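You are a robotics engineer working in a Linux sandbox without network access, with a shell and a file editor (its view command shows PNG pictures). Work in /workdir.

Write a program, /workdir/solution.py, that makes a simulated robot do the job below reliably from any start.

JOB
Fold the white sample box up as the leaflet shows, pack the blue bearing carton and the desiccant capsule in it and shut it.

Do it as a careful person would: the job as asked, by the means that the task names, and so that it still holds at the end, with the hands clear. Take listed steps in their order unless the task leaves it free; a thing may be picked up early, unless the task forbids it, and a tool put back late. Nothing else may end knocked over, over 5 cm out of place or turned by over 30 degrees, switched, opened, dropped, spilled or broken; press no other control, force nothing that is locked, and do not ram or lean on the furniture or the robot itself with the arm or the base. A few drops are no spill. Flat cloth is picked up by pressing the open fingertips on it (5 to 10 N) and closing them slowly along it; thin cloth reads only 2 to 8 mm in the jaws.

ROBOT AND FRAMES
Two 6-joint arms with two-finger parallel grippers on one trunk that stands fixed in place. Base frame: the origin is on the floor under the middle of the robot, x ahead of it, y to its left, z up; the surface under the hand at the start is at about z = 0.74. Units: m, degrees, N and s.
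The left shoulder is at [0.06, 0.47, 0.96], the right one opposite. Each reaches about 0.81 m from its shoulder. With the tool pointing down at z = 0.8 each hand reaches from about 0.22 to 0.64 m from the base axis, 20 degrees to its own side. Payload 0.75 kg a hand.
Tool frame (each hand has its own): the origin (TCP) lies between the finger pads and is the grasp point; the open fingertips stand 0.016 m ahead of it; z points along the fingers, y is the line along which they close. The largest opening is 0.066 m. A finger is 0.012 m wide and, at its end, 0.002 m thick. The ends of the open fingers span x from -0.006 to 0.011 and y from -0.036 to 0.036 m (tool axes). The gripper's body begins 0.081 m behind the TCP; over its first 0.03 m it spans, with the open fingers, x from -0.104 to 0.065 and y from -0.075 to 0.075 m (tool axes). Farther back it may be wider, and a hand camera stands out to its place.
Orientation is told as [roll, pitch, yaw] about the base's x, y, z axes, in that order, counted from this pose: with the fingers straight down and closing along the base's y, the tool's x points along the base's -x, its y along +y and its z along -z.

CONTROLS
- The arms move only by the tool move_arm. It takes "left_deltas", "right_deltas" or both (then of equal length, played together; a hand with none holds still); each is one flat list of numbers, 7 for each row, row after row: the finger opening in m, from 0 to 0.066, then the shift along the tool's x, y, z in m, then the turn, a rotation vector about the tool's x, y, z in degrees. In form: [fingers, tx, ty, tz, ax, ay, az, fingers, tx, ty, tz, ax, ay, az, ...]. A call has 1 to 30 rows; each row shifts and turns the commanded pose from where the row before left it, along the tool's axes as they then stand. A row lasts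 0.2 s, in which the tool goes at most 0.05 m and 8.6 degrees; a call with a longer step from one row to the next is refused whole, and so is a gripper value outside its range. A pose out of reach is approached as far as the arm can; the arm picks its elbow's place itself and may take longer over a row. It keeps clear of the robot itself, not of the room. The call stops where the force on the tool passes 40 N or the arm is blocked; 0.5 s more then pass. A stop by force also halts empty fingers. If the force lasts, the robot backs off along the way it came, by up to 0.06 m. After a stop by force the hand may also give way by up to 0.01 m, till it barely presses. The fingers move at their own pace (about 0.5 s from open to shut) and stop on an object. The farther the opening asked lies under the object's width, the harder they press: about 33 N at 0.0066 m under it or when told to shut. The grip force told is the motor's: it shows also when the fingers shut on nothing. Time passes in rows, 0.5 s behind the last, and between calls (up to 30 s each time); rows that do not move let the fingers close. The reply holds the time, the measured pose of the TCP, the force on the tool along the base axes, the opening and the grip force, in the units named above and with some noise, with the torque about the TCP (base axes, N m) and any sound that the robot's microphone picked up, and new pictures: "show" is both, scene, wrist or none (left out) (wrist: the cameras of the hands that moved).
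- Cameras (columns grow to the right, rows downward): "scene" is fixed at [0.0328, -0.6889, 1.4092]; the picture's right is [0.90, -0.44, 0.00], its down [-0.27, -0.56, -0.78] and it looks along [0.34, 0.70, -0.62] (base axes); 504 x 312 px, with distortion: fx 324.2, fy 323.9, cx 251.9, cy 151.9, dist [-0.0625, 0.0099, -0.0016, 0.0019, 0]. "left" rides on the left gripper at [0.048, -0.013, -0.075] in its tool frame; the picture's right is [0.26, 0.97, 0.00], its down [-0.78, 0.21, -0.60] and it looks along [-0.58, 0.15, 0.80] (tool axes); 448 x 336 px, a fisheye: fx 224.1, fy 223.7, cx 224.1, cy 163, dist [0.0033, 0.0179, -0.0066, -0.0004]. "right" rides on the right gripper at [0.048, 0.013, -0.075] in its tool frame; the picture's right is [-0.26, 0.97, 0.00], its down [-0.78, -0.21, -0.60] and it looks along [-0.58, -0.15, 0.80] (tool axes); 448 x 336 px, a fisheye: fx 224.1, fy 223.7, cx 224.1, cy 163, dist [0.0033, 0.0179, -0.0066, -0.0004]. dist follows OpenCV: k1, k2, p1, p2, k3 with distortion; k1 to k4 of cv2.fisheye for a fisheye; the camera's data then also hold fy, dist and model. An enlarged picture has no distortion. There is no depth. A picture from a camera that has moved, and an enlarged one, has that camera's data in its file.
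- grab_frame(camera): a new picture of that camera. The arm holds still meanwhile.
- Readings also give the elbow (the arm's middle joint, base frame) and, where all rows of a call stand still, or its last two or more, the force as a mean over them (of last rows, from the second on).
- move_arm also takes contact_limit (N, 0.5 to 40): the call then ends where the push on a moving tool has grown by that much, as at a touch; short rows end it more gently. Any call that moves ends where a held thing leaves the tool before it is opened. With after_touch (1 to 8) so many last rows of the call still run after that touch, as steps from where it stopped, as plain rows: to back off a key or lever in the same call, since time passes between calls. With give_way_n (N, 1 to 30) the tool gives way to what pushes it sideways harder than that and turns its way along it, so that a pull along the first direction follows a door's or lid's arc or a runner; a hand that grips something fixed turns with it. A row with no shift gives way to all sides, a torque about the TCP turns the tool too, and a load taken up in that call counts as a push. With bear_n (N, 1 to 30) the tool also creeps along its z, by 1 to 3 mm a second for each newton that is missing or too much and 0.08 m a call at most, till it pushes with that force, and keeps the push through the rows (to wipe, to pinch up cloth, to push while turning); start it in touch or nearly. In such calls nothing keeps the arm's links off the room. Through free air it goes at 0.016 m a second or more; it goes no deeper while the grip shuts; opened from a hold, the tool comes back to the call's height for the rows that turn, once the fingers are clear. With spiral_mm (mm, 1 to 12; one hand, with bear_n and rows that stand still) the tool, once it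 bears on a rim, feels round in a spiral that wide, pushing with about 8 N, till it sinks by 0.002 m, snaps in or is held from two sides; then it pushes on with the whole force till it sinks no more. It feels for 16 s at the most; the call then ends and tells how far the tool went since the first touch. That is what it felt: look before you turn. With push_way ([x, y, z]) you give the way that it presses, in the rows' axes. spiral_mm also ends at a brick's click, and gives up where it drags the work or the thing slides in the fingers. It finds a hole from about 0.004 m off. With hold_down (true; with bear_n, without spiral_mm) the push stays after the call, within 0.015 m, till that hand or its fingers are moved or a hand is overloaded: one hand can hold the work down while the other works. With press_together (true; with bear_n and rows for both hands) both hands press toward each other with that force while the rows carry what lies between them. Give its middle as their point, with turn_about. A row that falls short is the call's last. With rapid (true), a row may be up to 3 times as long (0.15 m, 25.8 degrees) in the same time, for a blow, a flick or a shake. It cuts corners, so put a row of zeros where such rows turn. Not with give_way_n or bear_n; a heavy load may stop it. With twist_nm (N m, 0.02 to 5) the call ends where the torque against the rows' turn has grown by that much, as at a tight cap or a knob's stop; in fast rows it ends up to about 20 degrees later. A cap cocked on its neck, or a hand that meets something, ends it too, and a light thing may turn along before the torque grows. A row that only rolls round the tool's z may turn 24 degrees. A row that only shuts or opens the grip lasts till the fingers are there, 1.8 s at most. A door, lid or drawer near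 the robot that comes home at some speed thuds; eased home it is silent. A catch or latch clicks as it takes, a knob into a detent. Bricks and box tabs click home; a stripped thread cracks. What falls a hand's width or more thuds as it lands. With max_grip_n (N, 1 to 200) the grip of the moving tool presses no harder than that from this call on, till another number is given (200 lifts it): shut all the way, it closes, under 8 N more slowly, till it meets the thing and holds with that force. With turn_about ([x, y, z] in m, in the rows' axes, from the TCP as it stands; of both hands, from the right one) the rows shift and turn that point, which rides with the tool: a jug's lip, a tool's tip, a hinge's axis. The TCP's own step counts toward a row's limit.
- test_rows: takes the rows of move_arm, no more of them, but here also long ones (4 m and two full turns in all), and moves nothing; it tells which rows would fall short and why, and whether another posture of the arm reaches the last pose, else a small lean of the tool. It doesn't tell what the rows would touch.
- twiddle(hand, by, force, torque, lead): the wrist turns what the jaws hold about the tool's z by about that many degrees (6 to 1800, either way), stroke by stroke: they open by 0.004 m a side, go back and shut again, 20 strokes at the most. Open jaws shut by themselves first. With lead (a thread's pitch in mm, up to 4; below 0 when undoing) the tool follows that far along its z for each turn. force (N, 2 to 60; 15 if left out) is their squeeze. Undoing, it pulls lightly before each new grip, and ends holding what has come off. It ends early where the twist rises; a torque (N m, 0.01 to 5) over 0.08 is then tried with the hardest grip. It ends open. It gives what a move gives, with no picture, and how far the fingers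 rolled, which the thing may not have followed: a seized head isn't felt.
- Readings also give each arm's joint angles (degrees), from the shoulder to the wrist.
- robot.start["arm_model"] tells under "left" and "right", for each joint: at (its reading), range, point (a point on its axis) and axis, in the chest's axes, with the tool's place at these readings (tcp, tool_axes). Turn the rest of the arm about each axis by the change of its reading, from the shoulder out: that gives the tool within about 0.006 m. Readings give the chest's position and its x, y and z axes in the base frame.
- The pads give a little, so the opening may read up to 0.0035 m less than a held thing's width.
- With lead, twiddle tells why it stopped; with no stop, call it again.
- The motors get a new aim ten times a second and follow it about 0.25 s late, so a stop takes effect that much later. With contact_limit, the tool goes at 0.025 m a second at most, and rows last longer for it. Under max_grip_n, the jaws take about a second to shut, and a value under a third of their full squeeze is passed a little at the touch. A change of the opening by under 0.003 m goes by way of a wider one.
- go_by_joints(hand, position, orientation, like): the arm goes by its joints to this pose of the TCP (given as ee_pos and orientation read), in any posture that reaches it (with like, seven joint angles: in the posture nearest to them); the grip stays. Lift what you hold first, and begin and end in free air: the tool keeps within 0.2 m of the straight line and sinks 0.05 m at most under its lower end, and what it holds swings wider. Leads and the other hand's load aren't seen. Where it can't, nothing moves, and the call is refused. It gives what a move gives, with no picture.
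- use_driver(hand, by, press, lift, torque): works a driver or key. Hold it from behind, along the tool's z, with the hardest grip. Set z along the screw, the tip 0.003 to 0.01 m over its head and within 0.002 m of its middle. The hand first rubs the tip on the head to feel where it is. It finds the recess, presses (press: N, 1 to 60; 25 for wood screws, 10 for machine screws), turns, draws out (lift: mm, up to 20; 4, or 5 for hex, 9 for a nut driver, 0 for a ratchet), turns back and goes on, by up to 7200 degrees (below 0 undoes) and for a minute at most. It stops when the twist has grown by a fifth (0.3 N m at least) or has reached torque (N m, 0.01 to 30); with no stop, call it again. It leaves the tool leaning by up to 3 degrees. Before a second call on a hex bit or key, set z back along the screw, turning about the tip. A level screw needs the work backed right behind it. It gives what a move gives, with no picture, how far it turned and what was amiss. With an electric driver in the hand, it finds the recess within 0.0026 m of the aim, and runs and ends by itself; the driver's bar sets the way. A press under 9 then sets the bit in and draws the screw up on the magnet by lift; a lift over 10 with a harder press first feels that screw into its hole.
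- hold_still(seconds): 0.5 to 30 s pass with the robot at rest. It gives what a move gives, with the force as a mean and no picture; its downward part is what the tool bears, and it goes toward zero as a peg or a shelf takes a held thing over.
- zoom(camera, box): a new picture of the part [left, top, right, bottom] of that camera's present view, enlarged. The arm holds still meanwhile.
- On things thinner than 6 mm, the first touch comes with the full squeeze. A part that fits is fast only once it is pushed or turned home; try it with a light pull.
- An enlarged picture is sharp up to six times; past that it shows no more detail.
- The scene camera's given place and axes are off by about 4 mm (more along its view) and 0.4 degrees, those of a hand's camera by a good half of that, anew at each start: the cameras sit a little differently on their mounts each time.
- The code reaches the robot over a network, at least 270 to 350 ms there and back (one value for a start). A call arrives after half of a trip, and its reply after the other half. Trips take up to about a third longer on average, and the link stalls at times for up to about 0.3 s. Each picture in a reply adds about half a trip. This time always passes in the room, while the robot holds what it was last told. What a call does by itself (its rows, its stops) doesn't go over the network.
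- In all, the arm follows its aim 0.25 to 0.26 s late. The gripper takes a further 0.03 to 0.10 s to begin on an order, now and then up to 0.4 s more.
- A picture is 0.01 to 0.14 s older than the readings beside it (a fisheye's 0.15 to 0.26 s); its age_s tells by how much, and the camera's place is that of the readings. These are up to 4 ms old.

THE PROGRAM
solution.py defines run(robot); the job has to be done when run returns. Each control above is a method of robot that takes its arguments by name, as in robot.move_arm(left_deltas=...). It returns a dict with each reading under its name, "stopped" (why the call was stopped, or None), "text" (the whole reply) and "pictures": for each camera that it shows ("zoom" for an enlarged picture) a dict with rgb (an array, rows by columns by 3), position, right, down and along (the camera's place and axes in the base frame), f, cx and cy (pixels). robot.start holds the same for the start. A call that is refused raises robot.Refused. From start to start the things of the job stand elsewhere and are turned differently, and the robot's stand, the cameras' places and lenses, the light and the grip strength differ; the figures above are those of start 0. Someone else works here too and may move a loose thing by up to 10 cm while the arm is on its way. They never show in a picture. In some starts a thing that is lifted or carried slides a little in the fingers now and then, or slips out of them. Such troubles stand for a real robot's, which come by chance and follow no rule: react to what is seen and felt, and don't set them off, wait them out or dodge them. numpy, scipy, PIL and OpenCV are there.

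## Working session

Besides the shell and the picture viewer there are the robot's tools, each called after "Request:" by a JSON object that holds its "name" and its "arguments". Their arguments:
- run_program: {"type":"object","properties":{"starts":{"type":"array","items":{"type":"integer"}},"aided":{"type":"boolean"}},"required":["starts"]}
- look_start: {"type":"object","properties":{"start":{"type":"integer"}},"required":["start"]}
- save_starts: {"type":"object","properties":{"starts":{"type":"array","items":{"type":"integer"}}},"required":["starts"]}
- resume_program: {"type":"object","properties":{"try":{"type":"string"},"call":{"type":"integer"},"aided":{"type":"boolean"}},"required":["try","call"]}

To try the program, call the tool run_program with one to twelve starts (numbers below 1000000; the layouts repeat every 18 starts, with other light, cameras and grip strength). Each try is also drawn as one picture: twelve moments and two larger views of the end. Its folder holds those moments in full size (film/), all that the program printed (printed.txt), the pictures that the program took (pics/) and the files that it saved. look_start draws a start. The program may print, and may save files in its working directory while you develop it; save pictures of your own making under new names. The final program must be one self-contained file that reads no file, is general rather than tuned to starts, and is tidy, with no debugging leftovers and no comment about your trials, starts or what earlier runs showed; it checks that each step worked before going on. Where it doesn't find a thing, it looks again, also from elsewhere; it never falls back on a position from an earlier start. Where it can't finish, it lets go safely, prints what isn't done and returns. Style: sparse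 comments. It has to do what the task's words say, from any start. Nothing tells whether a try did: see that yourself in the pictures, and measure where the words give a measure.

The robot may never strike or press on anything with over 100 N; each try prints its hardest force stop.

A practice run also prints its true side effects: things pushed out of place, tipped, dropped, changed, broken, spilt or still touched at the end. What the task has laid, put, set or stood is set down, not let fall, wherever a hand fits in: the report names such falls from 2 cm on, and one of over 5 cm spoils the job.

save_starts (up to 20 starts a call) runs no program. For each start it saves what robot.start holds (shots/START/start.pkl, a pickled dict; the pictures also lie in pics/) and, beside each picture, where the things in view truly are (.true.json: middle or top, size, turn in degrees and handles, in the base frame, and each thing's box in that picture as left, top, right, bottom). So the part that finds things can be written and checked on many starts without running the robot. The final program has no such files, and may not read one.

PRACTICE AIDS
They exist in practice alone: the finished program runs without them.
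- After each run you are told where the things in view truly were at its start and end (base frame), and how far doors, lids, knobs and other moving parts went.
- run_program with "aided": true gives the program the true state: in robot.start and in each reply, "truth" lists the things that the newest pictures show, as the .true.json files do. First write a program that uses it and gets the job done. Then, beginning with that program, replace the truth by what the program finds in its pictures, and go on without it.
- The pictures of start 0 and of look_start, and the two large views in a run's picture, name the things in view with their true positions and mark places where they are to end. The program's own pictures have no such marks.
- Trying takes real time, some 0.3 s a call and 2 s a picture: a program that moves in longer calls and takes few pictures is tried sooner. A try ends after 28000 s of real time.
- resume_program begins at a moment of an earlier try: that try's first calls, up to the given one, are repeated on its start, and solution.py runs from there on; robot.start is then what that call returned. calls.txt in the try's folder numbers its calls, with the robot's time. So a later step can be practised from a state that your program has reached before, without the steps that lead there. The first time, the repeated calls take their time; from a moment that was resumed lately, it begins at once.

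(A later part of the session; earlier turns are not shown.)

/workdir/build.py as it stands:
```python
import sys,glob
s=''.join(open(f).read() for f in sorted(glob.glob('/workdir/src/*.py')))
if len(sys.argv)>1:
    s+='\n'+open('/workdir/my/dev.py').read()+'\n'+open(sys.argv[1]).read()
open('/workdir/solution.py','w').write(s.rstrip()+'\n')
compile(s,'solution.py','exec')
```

```bash
cd /workdir && cat src/10_kin.py src/20_model.py src/40_robot.py
```

```text
"""Fold the sample box as its leaflet shows, pack the carton and the capsule, and shut it."""
import copy

import cv2
import numpy as np
from scipy.ndimage import map_coordinates
from scipy.spatial.transform import Rotation as Rot

MM = 0.001
DEG = np.pi / 180
TABLE = 0.74
OPEN = 0.066
HANDS = ("left", "right")
TIP = np.array([3.8, 0, 16.0]) * MM
EX, EY, EZ = np.eye(3)


class Trouble(Exception):
    pass


# ---------------------------------------------------------------- geometry

def vec(*v):
    return np.array(v, float)


def unit(v):
    return np.asarray(v, float) / (np.linalg.norm(v) + 1e-12)


def rx(a):
    c, s = np.cos(a), np.sin(a)
    return np.array([[1, 0, 0], [0, c, -s], [0, s, c]])


def ry(a):
    c, s = np.cos(a), np.sin(a)
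    return np.array([[c, 0, s], [0, 1, 0], [-s, 0, c]])


def rz(a):
    c, s = np.cos(a), np.sin(a)
    return np.array([[c, -s, 0], [s, c, 0], [0, 0, 1]])


def rotation(v):
    return cv2.Rodrigues(np.asarray(v, float))[0]


def rotvec(R):
    return Rot.from_matrix(R).as_rotvec()


def wrap(a, period=2 * np.pi):
    return (a + period / 2) % period - period / 2


DOWN = np.diag([-1.0, 1.0, -1.0])


def aim(yaw, lean_x=0.0, lean_y=0.0):
    """Tool axes: turned by yaw, the fingers then swung toward +x and +y (all in degrees)."""
    return rotation(vec(lean_y, -lean_x, 0) * DEG) @ rz(yaw * DEG) @ DOWN


# ---------------------------------------------------------------- arm kinematics

UPPER, FORE, WRIST = np.hypot(0.06, 0.3), 0.3, 0.2
UPPER_BEND = np.arctan2(0.06, 0.3)
LINK_TO_TOOL = np.array([[0, 0, 1.0], [0, 1, 0], [-1, 0, 0]])
SHOULDER = {"left": vec(0.06, 0.47, 0.96), "right": vec(0.06, -0.47, 0.96)}
JOINT_RANGE = np.array([[-170, 170], [-100, 66], [17, 174], [-170, 170], [6, 122], [-170, 170]]) * DEG


def forward(hand, q):
    """TCP, tool axes, and the axis and a point of each joint."""
    A = rz(q[0])
    shoulder = SHOULDER[hand]
    elbow = shoulder + (A @ ry(q[1] + UPPER_BEND))[:, 2] * UPPER
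    B = A @ ry(q[1] + q[2] - np.pi / 2)
    wrist = elbow + B[:, 0] * FORE
    C = B @ rx(q[3])
    D = C @ ry(q[4])
    axes = np.array([A[:, 2], A[:, 1], A[:, 1], B[:, 0], C[:, 1], D[:, 0]])
    points = np.array([shoulder, shoulder, elbow, wrist, wrist, wrist])
    return wrist + D[:, 0] * WRIST, D @ rx(q[5]) @ LINK_TO_TOOL, axes, points


def inverse(hand, p, R):
    """Joint angles with the elbow up; the arm is stretched toward a pose that is too far."""
    d = p - R[:, 2] * WRIST - SHOULDER[hand]
    heading, out = np.arctan2(d[1], d[0]), np.hypot(d[0], d[1])
    span = np.clip(np.hypot(out, d[2]), 0.05, UPPER + FORE - 1e-6)
    lift = np.arctan2(out, d[2]) - np.arccos((UPPER ** 2 + span ** 2 - FORE ** 2) / (2 * UPPER * span)) - UPPER_BEND
    bend = np.pi - np.arccos((UPPER ** 2 + FORE ** 2 - span ** 2) / (2 * UPPER * FORE)) + UPPER_BEND
    M = (rz(heading) @ ry(lift + bend - np.pi / 2)).T @ R @ LINK_TO_TOOL.T
    return vec(heading, lift, bend, np.arctan2(M[1, 0], -M[2, 0]), np.arccos(np.clip(M[0, 0], -1, 1)),
               np.arctan2(M[0, 1], M[0, 2]))


def in_range(q):
    return bool(np.all(q >= JOINT_RANGE[:, 0]) and np.all(q <= JOINT_RANGE[:, 1]))


# ---------------------------------------------------------------- the blank
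# Box frame: origin on the table under the middle of the floor panel, y toward the rolled front wall,
# x toward the "far" side wall. Outlines are in mm, anticlockwise.

HALF = 1.4 * MM


def mirrored(points):
    return [(-x, y) for x, y in points[::-1]]


def both_halves(points):
    return points + mirrored(points)


def make_panels():
    """name: (parent, point on the hinge, hinge axis, outline)"""
    panels = {
        "floor": (None, (0, 0), (1, 0), both_halves([(76.5, -81.6), (76.5, 81.6)])),
        "front": ("floor", (0, 81.6), (1, 0), both_halves([(76.5, 81.6), (77.8, 87.7), (77.8, 131.7), (73.6, 131.7)])),
        "top": ("front", (0, 130.7), (1, 0), both_halves([(73.6, 131.7), (73.5, 137.4)])),
        "inner": ("top", (0, 137.4), (1, 0), both_halves(
            [(73.5, 137.4), (70.7, 185.9), (59.7, 185.9), (57.5, 188.9), (26.6, 188.9), (24.2, 185.9)])),
        "back": ("floor", (0, -81.6), (-1, 0), both_halves([(72.4, -131.2), (76.2, -131.2), (76.2, -81.6)])),
        "lid": ("back", (0, -130.7), (-1, 0), both_halves(
            [(67, -284.6), (72.4, -284.6), (72.4, -277.5), (72.4, -137.5), (72.4, -131.2)])),
        "flap": ("lid", (0, -283.6), (-1, 0), both_halves([(55.1, -324.7), (67, -284.6)])),
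    }
    for side, s in (("far", 1), ("near", -1)):
        flip = list if s > 0 else mirrored
        panels[side] = ("floor", (76.5 * s, 0), (0, -s), flip(
            [(76.5, -79), (80.2, -79), (123.3, -79), (125.2, -79), (125.2, 79), (123.3, 79), (80.2, 79), (76.5, 79)]))
        panels[side + " front ear"] = (side, (0, 78.2), (1, 0), flip(
            [(80.2, 79), (123.3, 79), (123.3, 119.5), (113.4, 139.3), (80.2, 139.3)]))
        panels[side + " back ear"] = (side, (0, -78.2), (-1, 0), flip(
            [(80.2, -134.2), (113.3, -134.2), (123.3, -114.3), (123.3, -79), (80.2, -79)]))
        panels[side + " wing"] = ("lid", (71.9 * s, 0), (0, -s), flip(
            [(72.4, -277.5), (112.6, -261), (112.6, -181.8), (104.9, -166.2), (96.7, -153.5), (88, -144),
             (80, -138.7), (72.4, -137.5)]))
    return {name: (parent, vec(*pivot, 0) * MM, vec(*axis, 0), np.array(outline) * MM)
            for name, (parent, pivot, axis, outline) in panels.items()}


PANELS = make_panels()
NAMES = list(PANELS)
HINGES = NAMES[1:]
SLOTS = [np.array([(a, 73.7), (a, 78.7), (b, 78.7), (b, 73.7)]) * MM for a, b in ((23.5, 60.6), (-60.6, -23.5))]


def within(outline, p):
    return cv2.pointPolygonTest((outline / MM).astype(np.float32), (float(p[0] / MM), float(p[1] / MM)), False) > 0


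def sample_edges(step=4 * MM):
    """Points along all outlines: panel, place, outward normal, and the panel across a crease (-1 at a cut)."""
    found = []
    for k, name in enumerate(NAMES):
        for outline in [PANELS[name][3]] + (SLOTS if name == "floor" else []):
            for a, b in zip(outline, np.roll(outline, -1, 0)):
                length = np.linalg.norm(b - a)
                if length < 7 * MM:
                    continue
                along = (b - a) / length
                out = vec(along[1], -along[0])
                n = max(1, int((length - 3 * MM) / step))
                for s in (np.arange(n) + 0.5) / n * (length - 3 * MM) + 1.5 * MM:
                    p = a + s * along
                    across = [j for j, m in enumerate(NAMES) if j != k and within(PANELS[m][3], p + out * 0.6 * MM)]
                    found.append((k, [*p, 0], [*out, 0], across[0] if across else -1))
    return [np.array(column) for column in zip(*found)]


EDGE_PANEL, EDGE_POINT, EDGE_OUT, EDGE_ACROSS = sample_edges()


class Box:
    """Place of the box on the table and the angle of each crease (degrees)."""

    def __init__(self, x=0.0, y=0.0, yaw=0.0, angles=None):
        self.x, self.y, self.yaw = x, y, yaw
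        self.angles = dict.fromkeys(HINGES, 0.0) | (angles or {})

    def copy(self, angles=None):
        return Box(self.x, self.y, self.yaw, self.angles | (angles or {}))

    @property
    def R(self):
        return rz(self.yaw)

    def at(self, x, y, z):
        """A point given in mm in the box frame, in the base frame."""
        return vec(self.x, self.y, TABLE) + self.R @ vec(x, y, z) * MM

    def local(self, p):
        return self.R.T @ (p - vec(self.x, self.y, TABLE)) / MM

    def frames(self):
        """For each panel, what carries a point of the flat blank's mid-plane to the base frame."""
        frames = {"floor": (self.R, vec(self.x, self.y, TABLE + HALF))}
        for name in HINGES:
            parent, pivot, axis, _ = PANELS[name]
            R, t = frames[parent]
            turn = rotation(axis * self.angles[name] * DEG)
            frames[name] = (R @ turn, t + R @ (pivot - turn @ pivot))
        return frames


# ---------------------------------------------------------------- moving the arms

PLAY = vec(0.08, 0.7, 0.45, 0.15, 0.25, 0.22) * DEG
SAG = vec(0, 0.28, 0.08, 0.25, 0, -0.05) * DEG
STIFFNESS = vec(45, 230, 200, 12, 37, 10)


class Pose:
    """Where the point between the fingertips is to be, the tool's axes, the opening and the push (N)."""

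    def __init__(self, p, R, gap, force=(0, 0, 0)):
        self.p, self.R, self.gap, self.force = np.array(p, float), R, gap, np.array(force, float)

    def but(self, **changes):
        return Pose(**(vars(self) | changes))

    def shifted(self, d):
        return self.but(p=self.p + d)

    def toward(self, other, t):
        return Pose(self.p + (other.p - self.p) * t, rotation(rotvec(other.R @ self.R.T) * t) @ self.R,
                    other.gap, self.force + (other.force - self.force) * t)


class Arm:
    """Turns true poses into rows, allowing for the readings' offsets and the joints' play and softness."""

    def __init__(self, hand, calibration, reply):
        self.hand, self.calibration = hand, calibration
        self.read(reply)
        self.sag = SAG.copy()
        self.resync()

    def read(self, reply):
        h = self.hand
        self.told = (np.array(reply[h + "_ee_pos"]),
                     Rot.from_euler("xyz", reply[h + "_orientation"], degrees=True).as_matrix() @ DOWN)
        self.q = inverse(h, *self.told)
        self.gap, self.force = reply[h + "_finger_gap"], np.array(reply[h + "_ft_force"])

    def resync(self, commanded=None):
        self.commanded = commanded or self.told
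        self.lag = np.zeros(6)
        self.wanted = self.q
        self.goal = self.pose

    @property
    def pose(self):
        p, R = forward(self.hand, self.q + self.calibration.offsets(self.hand))[:2]
        return Pose(p + R @ TIP, R, self.gap)

    def joints(self, pose):
        return inverse(self.hand, pose.p - pose.R @ TIP, pose.R) - self.calibration.offsets(self.hand)

    def reaches(self, pose):
        return in_range(self.joints(pose))

    def row(self, pose):
        q = self.joints(pose)
        if not in_range(q):
            raise Trouble(f"the {self.hand} hand cannot reach {pose.p.round(3)}")
        self.lag = np.clip(self.lag + 3 * (q - self.wanted), -PLAY, PLAY)
        _, _, axes, points = forward(self.hand, q)
        give = np.cross(axes, pose.p - points) @ pose.force / STIFFNESS
        p, R = forward(self.hand, q + self.lag - self.sag + give)[:2]
        p0, R0 = self.commanded
        shift, turn = R0.T @ (p - p0), rotvec(R0.T @ R)
        scale = min(1.0, 0.048 / (np.linalg.norm(shift) + 1e-9), 8.4 * DEG / (np.linalg.norm(turn) + 1e-9))
        shift, turn = shift * scale, turn * scale
        self.commanded, self.wanted, self.goal = (p0 + R0 @ shift, R0 @ rotation(turn)), q, pose
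        return [float(v) for v in (np.clip(pose.gap, 0, OPEN), *shift, *turn / DEG)]

    def learn(self):
        """After a move through free air: takes up a share of what the joints fell short by."""
        self.sag += 0.4 * np.clip(self.q - self.wanted, -0.6 * DEG, 0.6 * DEG)


class Rig:
    def __init__(self, robot):
        self.robot = robot
        self.calibration = Calibration()
        self.arms = {h: Arm(h, self.calibration, robot.start) for h in HANDS}
        self.left, self.right = self.arms["left"], self.arms["right"]

    def take(self, reply):
        for arm in self.arms.values():
            arm.read(reply)
        return reply

    def move(self, step=30.0, turn=7.0, rest=0, free=False, grip=None, **paths):
        """Takes each named hand through its poses, by at most step mm and turn degrees a row."""
        paths = {h: path if isinstance(path, list) else [path] for h, path in paths.items()}
        rows = {h: [] for h in paths}
        for k in range(max(map(len, paths.values()))):
            legs = {h: (self.arms[h].goal, path[min(k, len(path) - 1)]) for h, path in paths.items()}
            n = int(np.ceil(max(max(np.linalg.norm(b.p - a.p) / MM / step, np.linalg.norm(b.force - a.force) / 4,
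                                    np.linalg.norm(rotvec(b.R @ a.R.T)) / DEG / turn, 0.5)
                                for a, b in legs.values()) - 1e-6))
            for h, (a, b) in legs.items():
                rows[h] += [self.arms[h].row(a.toward(b, (i + 1) / n)) for i in range(n)]
        for h in paths:
            rows[h] += [self.arms[h].row(self.arms[h].goal) for _ in range(rest)]
        for first in range(0, len(next(iter(rows.values()))), 30):
            call = {h + "_deltas": sum(r[first:first + 30], []) for h, r in rows.items()}
            reply = self.take(self.robot.move_arm(**call, **({"max_grip_n": grip} if grip else {})))
            if reply["stopped"]:
                for h in paths:
                    self.arms[h].resync()
                raise Trouble(reply["stopped"])
            short = [h for h in paths if f"{h} hand out of reach" in reply["text"]]
            if short:
                for h in paths:
                    self.arms[h].resync(forward(h, self.arms[h].q - self.arms[h].sag)[:2] if h in short
                                        else self.arms[h].commanded)
                raise Trouble(f"the {short[0]} hand fell short")
        if free:
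            for h in paths:
                self.arms[h].learn()
        return reply

    def view(self, camera, picture=None):
        view = View(picture or self.robot.grab_frame(camera=camera)["pictures"][camera])
        if camera in HANDS:
            view.hand, view.q = camera, self.arms[camera].q
        return self.calibration.place(view)
```

```bash
cd /workdir && cat src/60_job.py my/dev.py my/e3.py my/e2.py
```

```text
# ---------------------------------------------------------------- the job

SIDES = {"far": 1, "near": -1}
OWN_SIDE = {"left": 1, "right": -1}
SIDE_HINGE, SIDE_WIDTH = 76.5, 48.7
HOLD = 14.0


def arc(first, last, step=15.0):
    return np.linspace(first, last, int(np.ceil(abs(last - first) / step)) + 1)


def cos(a):
    return np.cos(a * DEG)


def sin(a):
    return np.sin(a * DEG)


class Job:
    def __init__(self, robot):
        self.rig = Rig(robot)
        self.box = None

    def at(self, p, R, gap=0.0, finger=None, force=(0, 0, 0)):
        """A pose in the box frame (mm). With finger, p is for the fingertip that lies toward that direction."""
        p = vec(*p)
        if finger is not None:
            p = p - R[:, 1] * np.sign(R[:, 1] @ finger) * gap / 2
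        if p[2] - abs(R[2, 1]) * gap / 2 < -2:
            raise Trouble("a fingertip would be under the table")
        return Pose(self.box.at(*p), self.box.R @ R, gap * MM, self.box.R @ vec(*force))

    def move(self, hand, path, **how):
        return self.rig.move(**how, **{hand: path})

    def go(self, hand, pose, height=90):
        """Up, across and down to a pose, with the fingertips at least that many mm over the table on the way."""
        here = self.rig.arms[hand].goal.but(force=np.zeros(3))
        near = np.linalg.norm((here.p - pose.p)[:2]) < 0.03 and np.linalg.norm(rotvec(here.R @ pose.R.T)) < 20 * DEG
        z = max(TABLE + height * MM * (not near), min(here.p[2], pose.p[2]))
        rise, over = [q.shifted(EZ * max(0, z - q.p[2])) for q in (here, pose)]
        arm = self.rig.arms[hand]
        midway = rise.toward(over, 0.5).but(R=forward(hand, (arm.joints(rise) + arm.joints(over)) / 2)[1])
        self.move(hand, [here, rise, midway, over, pose], free=True)

    def stand_by(self, hand):
        s = OWN_SIDE[hand]
        self.go(hand, Pose((0.3, s * 0.27, TABLE + 0.2), aim(0), OPEN))

    def hold(self, hand, pose):
        """Comes down on the box with shut fingers and presses it on the table."""
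        touch, here = pose.but(force=np.zeros(3)), self.rig.arms[hand].goal
        if np.linalg.norm(here.p - pose.p) < 0.03:
            self.move(hand, [here.but(force=np.zeros(3)).shifted(EZ * 0.008), touch.shifted(EZ * 0.01)], step=10)
        else:
            self.go(hand, touch.shifted(EZ * 0.015))
        self.move(hand, [touch, pose], step=5)

    def drag(self, x, y, yaw):
        """Slides the flat blank with a finger of each hand pressed on it."""
        spots = {"left": ((0, 105), aim(90, 0, -25)), "right": ((0, -150), aim(0, 0, 15))}
        for hand, (p, R) in spots.items():
            self.go(hand, self.at((*p, 18), R))
        press = lambda force: {h: self.at((*p, 3), R, force=(0, 0, -force)) for h, (p, R) in spots.items()}
        self.rig.move(step=5, **press(0))
        self.rig.move(**press(7))
        start, goal, paths = vec(self.box.x, self.box.y, self.box.yaw), vec(x, y, yaw * DEG), []
        for t in np.linspace(0, 1, 5)[1:]:
            self.box.x, self.box.y, self.box.yaw = start + (goal - start) * t
            paths.append(press(7))
        self.rig.move(step=10, turn=3, rest=1, **{h: [p[h] for p in paths] for h in HANDS})
        self.rig.move(step=10, **{h: [press(0)[h], press(0)[h].shifted(EZ * 0.03)] for h in HANDS})

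    def beside(self, s, x, y, z, lean=6, push=0.0, lift=0.0, gap=66, away=1):
        """The right hand with its outer finger at a side wall, pushing inward and lifting."""
        return self.at((s * x, y, z), aim(-90, -s * lean, away), gap, s * EX, (-s * push, 0, lift))

    def brace(self, s, y, push=0.0):
        return self.at((-s * 22, y, 3), aim(0, 0, -40), force=(s * push, 0, -HOLD))

    def crease_side(self, side):
        """Lifts the far edge of the blank by friction, with the card behind that side's crease held down."""
        y, edge = -5, SIDE_HINGE + SIDE_WIDTH
        if side == "far":
            hinge, top, push, step = SIDE_HINGE, 40, 10, 3
            held = lambda force: self.brace(1, 25, force / 2)
        else:
            hinge, top, push, step = -SIDE_HINGE, 31, 7, 6
            held = lambda force: self.at((-106, 20, 3), aim(0, -12, -20), force=(force / 3, 0, -12))

        def pose(x, z, push=0.0, lift=0.0):
            return self.beside(1, x, y, z, push=push, lift=lift)

        def on_edge(a, push):
            r = edge - hinge
            return pose(hinge + r * cos(a) - 0.6, max(0, r * sin(a) - 2), push * cos(a), 100 / r - push * sin(a))

        self.go("right", pose(edge + 6, 15), height=70)
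        self.hold("left", held(0))
        self.move("right", [pose(edge + 6, 0), pose(edge + 6, 0, 0, -1.5), pose(edge, 0, 3, -1.5)], step=5)
        ramp = np.linspace(3, push, 4)
        self.rig.move(right=[pose(edge, 0, f, -3) for f in ramp], left=[held(f) for f in ramp])
        self.move("right", [on_edge(a, push) for a in arc(2, top, 7)], step=step)
        self.note("hooked")
        self.rig.move(right=[on_edge(a, 2) for a in arc(top, 6, 7)] + [pose(edge + 8, 22), pose(edge + 8, 40)],
                      left=held(0), step=10)
        self.move("left", held(0).but(force=np.zeros(3)).shifted(EZ * 0.025), step=5)

    def raise_side(self, side):
        """Pushes a side wall far past upright, twice: a crease keeps only about half of its bend."""
        s, y, start = SIDES[side], -5, min(self.box.angles[side], 72)

        def on_edge(a, push, clear=0.0):
            below = np.clip(SIDE_WIDTH * sin(a) - 2, 0, 7 + a / 18)
            return self.beside(s, SIDE_HINGE + SIDE_WIDTH * cos(a) - below * 0.2 + clear, y,
                               SIDE_WIDTH * sin(a) - below, push=push * cos(a / 2), lift=push / 3)

        def on_face(a, push):
            return self.beside(s, SIDE_HINGE + 41 * cos(a) + 1.4 * sin(a), y, 1.4 + 41 * sin(a) - 1.4 * cos(a),
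                               np.interp(a, [120, 160], [12, 6]), push * sin(a), push * cos(a), 30,
                               np.interp(a, [120, 150], [8, 15]))

        self.go("right", on_edge(start, 0, 8), height=70)
        self.hold("left", self.brace(s, 25))
        self.move("right", [on_edge(start, 3)] + [on_edge(a, 4) for a in arc(start + 4, 76)], step=5)
        self.note("72")
        for top, push in ((150, 8), (160, 13)):
            press = [on_face(135 + (top - 135) * t, 3 + (push - 3) * t) for t in np.linspace(0, 1, int(push * 0.7))[1:]]
            self.move("right", [on_face(a, 3) for a in arc(85, 135)] + press, step=8, rest=1)
            self.note("over")
            self.move("right", [on_face(a, 0) for a in arc(130, 65, 22)], step=12)
        self.move("right", self.beside(s, 105, y, 70, 10, gap=30))
        self.box.angles[side] = 85

    def fold_ear(self, hand, side, end):
        """Sweeps an ear round its crease, nearly onto its side wall, with the outer one of the open fingers."""
        s, e = SIDES[side], 1 if end == "front" else -1
        a = self.box.angles[side]
        up, inward = vec(s * cos(a), 0, sin(a)), vec(-s * sin(a), 0, cos(a))

        def pose(b, clear=5.0, z=29):
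            along, ahead = e * EY * cos(b) + inward * sin(b), unit((inward * cos(b) - e * EY * sin(b)) * vec(1, 1, 0))
            p = vec(s * SIDE_HINGE, e * 78.2, 1.4) + along * 39
            p = p + up * (z - p[2]) / up[2] - ahead * clear
            return self.at(p, aim(90 * e, -s * np.interp(b, [0, 130], [8, -3]), -(16 + 7 * s) * e), 40, s * EX, ahead * (b > 0))

        start = min(self.box.angles[f"{side} {end} ear"], 45)
        self.go(hand, pose(start, 11 + 20 * cos(a)), height=75)
        self.move(hand, [pose(b) for b in arc(start + 10, 160)], step=8, rest=1)
        self.note("ear over")
        back = [pose(b).but(force=np.zeros(3)) for b in arc(135, 55, 20)]
        self.move(hand, back + [back[-1].shifted(EZ * 0.055)], step=15)
        self.box.angles[f"{side} {end} ear"] = 80

    def straighten_side(self, hand, side, y):
        s, a = SIDES[side], self.box.angles[side]

        def pose(x, push=0.0):
            return self.at((s * x, y, 32), aim(90 * np.sign(y), -s * 6, -(16 + 7 * s) * np.sign(y)), 45, s * EX, (-s * push, 0, 0))

        clear = SIDE_HINGE + SIDE_WIDTH * cos(a) + 9
        self.go(hand, pose(clear), height=75)
        self.move(hand, [pose(81, 2)], step=8, rest=1)
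        self.move(hand, [pose(clear - 6), pose(clear - 6).shifted(EZ * 0.05)], step=12)

    def prise_front(self):
        """Hooks the inner wall's edge and bends it up, so that it stays high enough for a finger to get under it."""
        def pose(y, z, push=0.0, lift=0.0):
            return self.at((0, 185.9 + y, z), aim(0, 0, -10), 66, EY, (0, -push, lift))

        self.go("left", pose(7, 15), height=75)
        self.move("left", [pose(7, 0), pose(7, 0, 0, -1.5), pose(0, 0, 3, -1.5)], step=5)
        self.move("left", [pose(0, 0, 4, -8), pose(0, 0, 7, -8), pose(0, 3, 7)] +
                  [pose(52 * cos(a) - 52, 52 * sin(a) - 1, 7 - a / 15, 1) for a in arc(15, 60)], step=4)
        self.note("prised")
        self.move("left", [pose(-5, 35), pose(25, 30)], step=8)

    def raise_front(self):
        def pose(y, z, push=0.0, lift=0.0):
            return self.at((0, y, z), aim(0, 0, -54), 66, EY, (0, -push, lift))

        def swung(f, r, force=0.0):
            return pose(81.6 + r * cos(f), 1.4 + r * sin(f), force * sin(f), force * cos(f))

        self.go("left", pose(212, 12), height=25)
        self.move("left", [pose(205, 2), pose(174, 2), pose(168, 11, 1, 1), pose(155, 20, 2, 1)], step=5)
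        self.note("under")
        self.move("left", [swung(f, 60, 2) for f in arc(28, 94)], step=8)
        self.note("90")
        self.move("left", [swung(60, 62), swung(35, 70), swung(18, 125), swung(25, 140)], step=15)
        self.box.angles["front"] = 45

    def roll_front(self):
        """Folds the inner wall down with one finger while the other keeps the front wall upright."""
        foot = vec(81.6, 1.4)

        def way(a):
            return vec(cos(a), sin(a))

        def jaws(tip, lean, wall, force=(0, 0)):
            """One fingertip at tip (y, z), the other just outside a front wall that stands at that angle."""
            gap = min(66, ((foot - tip) @ way(wall - 90) + 1.4) / (way(-lean) @ way(wall - 90)))
            return self.at((0, *(tip + way(-lean) * gap / 2)), aim(0, 0, -lean), gap, force=(0, *force))

        def on_inner(wall, heading, r):
            top = np.interp(heading, [120, 200, 260], [100, 125, 160])
            return foot + 49.1 * way(wall) + 6.7 * way(top) + r * way(heading) + 1.4 * way(heading - 90)

        def lifting(wall, r=84):
            tip = foot + r * way(wall) + 2 * way(wall - 90)
            return self.at((0, *(tip + 26 * way(-58))), aim(0, 0, -58), 52, force=(0, -1, 0))

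        def pressing(heading, r, lean, wall):
            force = 150 / r * way(heading + 90) * (1, 1.3) if heading < 200 else vec(-2, 150 / r * cos(heading) - 1)
            return jaws(on_inner(wall, heading, r), lean, min(wall, 87) if heading < 230 else wall, force)

        self.go("left", lifting(28, 130), height=40)
        self.move("left", [lifting(a) for a in arc(42, 90)], step=10)
        self.move("left", [pressing(130, 36, 55, 92), pressing(150, 42, 42, 92), pressing(165, 45, 32, 92)], step=6, turn=4)
        self.note("pressed")
        for stage in ((176, 39, 28, 88), (188, 32, 22, 86), (203, 28, 14, 86), (220, 28, 8, 87), (240, 31, 3, 89),
                      (258, 36, 0, 90), (272, 38, 0, 90)):
            self.move("left", pressing(*stage), step=3, turn=3)
            self.note(f"r{stage[0]}", ["left"] if stage[0] > 200 else None)
# dev helpers (appended by build.py in practice only)
import pickle, os, glob, time, sys
np.set_printoptions(suppress=True, precision=3, linewidth=200)
TRUTH={'front':'front wall','top':'wall top','inner':'inner wall','back':'back wall','lid':'lid','flap':'lid flap','far':'left side','near':'right side','far front ear':'left front ear','near front ear':'right front ear','far back ear':'left back ear','near back ear':'right back ear','far wing':'left lid wing','near wing':'right lid wing'}
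SHORT={'front':'F','top':'T','inner':'I','back':'B','lid':'L','flap':'Fl','far':'far','near':'near','far front ear':'fFE','near front ear':'nFE','far back ear':'fBE','near back ear':'nBE','far wing':'fW','near wing':'nW'}
class Spy:
    def __init__(s, robot, n0=0):
        s.r=robot; s.start=robot.start; s.Refused=robot.Refused; s.n=n0; s.truth={}; s.fresh={}; s.clock=0; s.pics=[]; s.note(robot.start)
    def note(s, r):
        s.clock=r.get('clock',s.clock)
        if r.get('truth'):
            s.fresh={t['name']:t for t in r['truth']}; s.truth.update(s.fresh)
    def __getattr__(s, name):
        f=getattr(s.r,name)
        def g(**k):
            r=f(**k); s.n+=1; s.note(r); s.last=r
            if not MOCK and 'left_ee_pos' in r:
                try:
                    rig=JOB.rig; out=''
                    for h in HANDS:
                        a=copy.copy(rig.arms[h]); a.read(r); b=JOB.box
                        out+=f" |{h[0]}{'*' if h+'_deltas' in k else ' '}{b.local(a.pose.p).round()} e{(b.R.T@(a.pose.p-a.goal.p)/MM).round()} g{a.gap/MM:.0f} F{(b.R.T@a.force).round()}".replace('. ',' ').replace('.]',']').replace('  ',' ')
                    fr=[f.name for f in __import__('traceback').extract_stack()[:-1] if f.filename.endswith('solution.py') and f.name not in('move','_mv','run','experiment')]
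                    open('log.txt','a').write(f"{'>'.join(fr[-2:])} {say_truth(s) if s.truth else s.n}{out} {r.get('stopped') or ''}\n")
                    open('text.txt','a').write(f"--- {s.n}\n{r.get('text','')[:1500]}\n")
                except Exception as e: open('log.txt','a').write(f'{s.n} {e!r}\n')
            for key in r:
                if 'sound' in key or 'heard' in key or 'short' in key or 'click' in key: print('   ##',key,r[key] if not isinstance(r[key],dict) else '')
            return r
        return g
def true_box(spy):
    T=spy.truth; b=T['white sample box']; yaw=wrap((b['yaw']-180)*DEG)
    est=[]
    for n,full in TRUTH.items():
        t=spy.fresh.get('white sample box '+full)
        if t and n in('front','back','top','inner','lid','flap','far','near'):
            a=PANELS[n][2]; est.append(wrap(np.arctan2(t['axis'][1],t['axis'][0])-np.arctan2(a[1],a[0])-yaw))
    if est: yaw+=np.clip(np.mean(est),-.5*DEG,.5*DEG)
    return Box(b['centre'][0],b['centre'][1],yaw,{n:T['white sample box '+f]['now'] for n,f in TRUTH.items() if 'white sample box '+f in T})
def say_truth(spy):
    b=true_box(spy); t=spy.truth['white sample box']
    return f"[{spy.n}|{spy.clock:.0f}s] box {b.x:.3f} {b.y:.3f} z{t['centre'][2]:.3f} {b.yaw/DEG:.1f} tilt{t['tilt']} "+' '.join(f"{SHORT[n]}={a:.0f}"+('' if 'white sample box '+TRUTH[n] in spy.fresh else '?') for n,a in b.angles.items() if abs(a)>=1)
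def save(job,name):
    spy=job.rig.robot; job.rig.robot=None
    pickle.dump((spy.n,spy.truth,dump(job)),open(f'ck_{name}.pkl','wb')); job.rig.robot=spy
    print('CHECKPOINT',name,os.path.basename(os.getcwd()),'call',spy.n)
def dump(o,memo=None):
    memo={} if memo is None else memo
    if isinstance(o,(list,tuple)): return type(o)(dump(v,memo) for v in o)
    if isinstance(o,dict): return {k:dump(v,memo) for k,v in o.items()}
    if type(o).__name__ in globals() and hasattr(o,'__dict__') and not callable(o):
        if id(o) not in memo:
            memo[id(o)]=d={'__class__':type(o).__name__}; d.update({k:dump(v,memo) for k,v in vars(o).items() if not(type(o).__name__=='View' and isinstance(v,np.ndarray) and v.size>5000)})
        return memo[id(o)]
    return o
def undump(o,memo):
    if isinstance(o,(list,tuple)): return type(o)(undump(v,memo) for v in o)
    if isinstance(o,dict):
        if '__class__' not in o: return {k:undump(v,memo) for k,v in o.items()}
        if id(o) not in memo:
            c=globals()[o['__class__']]; memo[id(o)]=x=c.__new__(c); x.__dict__.update({k:undump(v,memo) for k,v in o.items() if k!='__class__'})
        return memo[id(o)]
    return o
def load(robot,run,name):
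    here=os.getcwd().split('_')[-1] if 'start' in os.getcwd() else 'start'+os.environ.get('START','*')
    n,truth,d=pickle.load(open(glob.glob(f'/workdir/runs/{run}_{here}/ck_{name}.pkl')[0],'rb'))
    job=undump(d,{}); job.rig.robot=Spy(robot,n); job.rig.robot.truth=truth|job.rig.robot.truth
    return job
def snap(job,label,cams=(),zoom=True):
    spy=job.rig.robot; k=len(spy.pics)
    if zoom:
        v=job.scene; c=job.box.at(0,0,30); u=v.project(c); r=0.21*v.focal[0]/np.linalg.norm(c-v.p)
        b=np.clip([u[0]-r,u[1]-r*.62,u[0]+r,u[1]+r*.62],0,[503,311,503,311])
        p=spy.zoom(camera='scene',box=[int(x) for x in b])['pictures']['zoom']; spy.pics.append((label,p['rgb']))
    for c in cams: spy.pics.append((label,spy.grab_frame(camera=c)['pictures'][c]['rgb']))
def tips(job):
    out=''
    for h,a in job.rig.arms.items():
        out+=f" {h[0]}:{job.box.local(a.pose.p).round(1)} e{(job.box.R.T@(a.pose.p-a.goal.p)/MM).round(1)} g{a.gap/MM:.1f} F{(job.box.R.T@a.force).round()}"
    return out
def sheet(spy,cols=4):
    if not spy.pics: return
    ims=spy.pics[-16:]; rows=(len(ims)+cols-1)//cols; M=np.zeros((rows*313,cols*450,3),np.uint8)
    for k,(l,im) in enumerate(ims):
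        s=min(450/im.shape[1],313/im.shape[0]); im=cv2.resize(im[...,::-1],None,fx=s,fy=s,interpolation=cv2.INTER_AREA)[:313,:450]; r,c=divmod(k,cols)
        M[r*313:r*313+im.shape[0],c*450:c*450+im.shape[1]]=im; cv2.putText(M,l,(c*450+3,r*313+15),0,0.55,(0,0,255),2)
    cv2.imwrite('sheet.png',M); cv2.imwrite('/workdir/my/sheet.png',M)
def run(robot):
    import traceback
    global SPY
    SPY=None
    try: experiment(robot)
    except Exception: print(' < '.join(f'{f.name}:{f.lineno}' for f in traceback.extract_tb(sys.exc_info()[2])[::-1]),repr(sys.exc_info()[1])[:400])
    if SPY: sheet(SPY)
MOCK=False
def resume(robot,run,name):
    global SPY,JOB
    JOB=job=load(robot,run,name); SPY=job.rig.robot
    return job,job.rig,job.box
def finger(p,R,gap,s,force=(0,0,0)):
    return Pose(p-R[:,1]*s*gap/2,R,gap,force)
def fing(job,h):
    a=job.rig.arms[h]; P=a.pose; b=job.box; z=b.R.T@P.R[:,2]
    return f"{h[0]}+{b.local(P.p+P.R[:,1]*a.gap/2).round(1)} -{b.local(P.p-P.R[:,1]*a.gap/2).round(1)} lean{(np.arcsin(z[:2])/DEG).round(1)} g{a.gap/MM:.1f} F{(b.R.T@a.force).round()}"
def close_up(job,label,h,s=0,r=45):
    spy=job.rig.robot; gap=job.rig.arms[h].gap; sy=1 if h=='right' else -1
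    d=TIP+EY*s*gap/2-vec(.048,.013*sy,-.075); c=np.array([[-.26*sy,.97,0],[-.78,-.21*sy,-.6],[-.58,-.15*sy,.8]])@d
    u=c[:2]/np.hypot(*c[:2])*np.arctan2(np.hypot(*c[:2]),c[2])*224+(224,163)
    p=spy.zoom(camera=h,box=[int(x) for x in (u[0]-r,u[1]-r*.7,u[0]+r,u[1]+r*.7)])['pictures']['zoom']; spy.pics.append((label,p['rgb']))
    print(label,say_truth(spy) if spy.truth else '','\n   ',fing(job,h))
def ang(job,*names):
    spy=job.rig.robot
    return ' '.join(f"{SHORT[n]}={spy.truth['white sample box '+TRUTH[n]]['now']}"+('' if 'white sample box '+TRUTH[n] in spy.fresh else '?') for n in names)

def sync(job,*a,**k):
    t=true_box(job.rig.robot); b=job.box; R,d=job.offset; b.x,b.y=(rz(R)@vec(t.x,t.y,0))[:2]+d; b.yaw,b.angles=t.yaw+R,t.angles
Job.look=sync
def note(job,label,cams=None):
    if cams is not None: snap(job,label,[c for c in cams if c!='scene'],'scene' in cams)
    open('log.txt','a').write(f'^{label}\n')
Job.note=note
_move=Job.move
def _mv(job,hand,path,**how):
    job.active=hand; r=_move(job,hand,path,**how); job.grip_read=r.get(hand+'_gripper_force'); return r
Job.move=_mv
def begin(robot):
    global SPY,JOB
    SPY=spy=Spy(robot); JOB=job=Job(spy); rig=job.rig; job.box=box=true_box(spy); cal=rig.calibration
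    job.scene=rig.view('scene',robot.start['pictures']['scene'])
    def sight(v,spread):
        info=locate_camera(v,box,spread)
        print(None if info is None else round(cal.add(v,box,info),1),end=' ')
    sight(job.scene,2)
    for h,s,o in (('right',-1,'left'),('left',1,'right')):
        job.stand_by(o)
        for i,(x,y,z,yaw,lx,ly) in enumerate([(0.33,0.05,0.9,0,0,20),(0.3,0.1,0.87,50,-10,10),(0.33,0.03,0.87,-30,15,25),(0.36,0.02,0.85,60,-25,25),(0.33,0.1,0.88,20,22,-5)]):
            rig.move(free=True,rest=1,**{h:Pose([x,box.y*.5+s*y,z],aim(-s*yaw,lx,-s*ly),OPEN)})
            sight(rig.view(h),8 if i==0 else 2)
    t=true_box(spy); R=box.yaw-t.yaw; job.offset=(R,vec(box.x,box.y)-(rz(R)@vec(t.x,t.y,0))[:2]); print('\noff',box.x-t.x,box.y-t.y,R/DEG,len(cal.tips))
    return job,rig,box
def experiment(robot):
    job,rig,box=resume(robot,'060','front'); job.look()
    job.roll_front()
    save(job,'roll')
def experiment(robot):
    job,rig,box=resume(robot,'058','creased'); job.look()
    for name in ('far','near'):
        if name=='near': job.drag(0.372,-0.07,0); job.look()
        job.raise_side(name); job.look()
        assert job.box.angles[name]>70
    job.drag(0.345,-0.07,0); job.look()
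    save(job,'far')
    job.go('left',job.at((0,120,90),aim(90,0,-15)))
    job.hold('right',job.at((0,-45,3),aim(0,0,30),force=(0,0,-HOLD)))
    for name in SIDES:
        job.fold_ear('left',name,'front'); job.look()
    for name in ('near','far'):
        job.straighten_side('left',name,35); job.look()
    save(job,'straight')
    job.prise_front(); job.look()
    job.raise_front(); job.note('front',['scene']); job.look()
    save(job,'front')
    if job.box.angles['front']<30: return
    job.roll_front()
    save(job,'roll')
```

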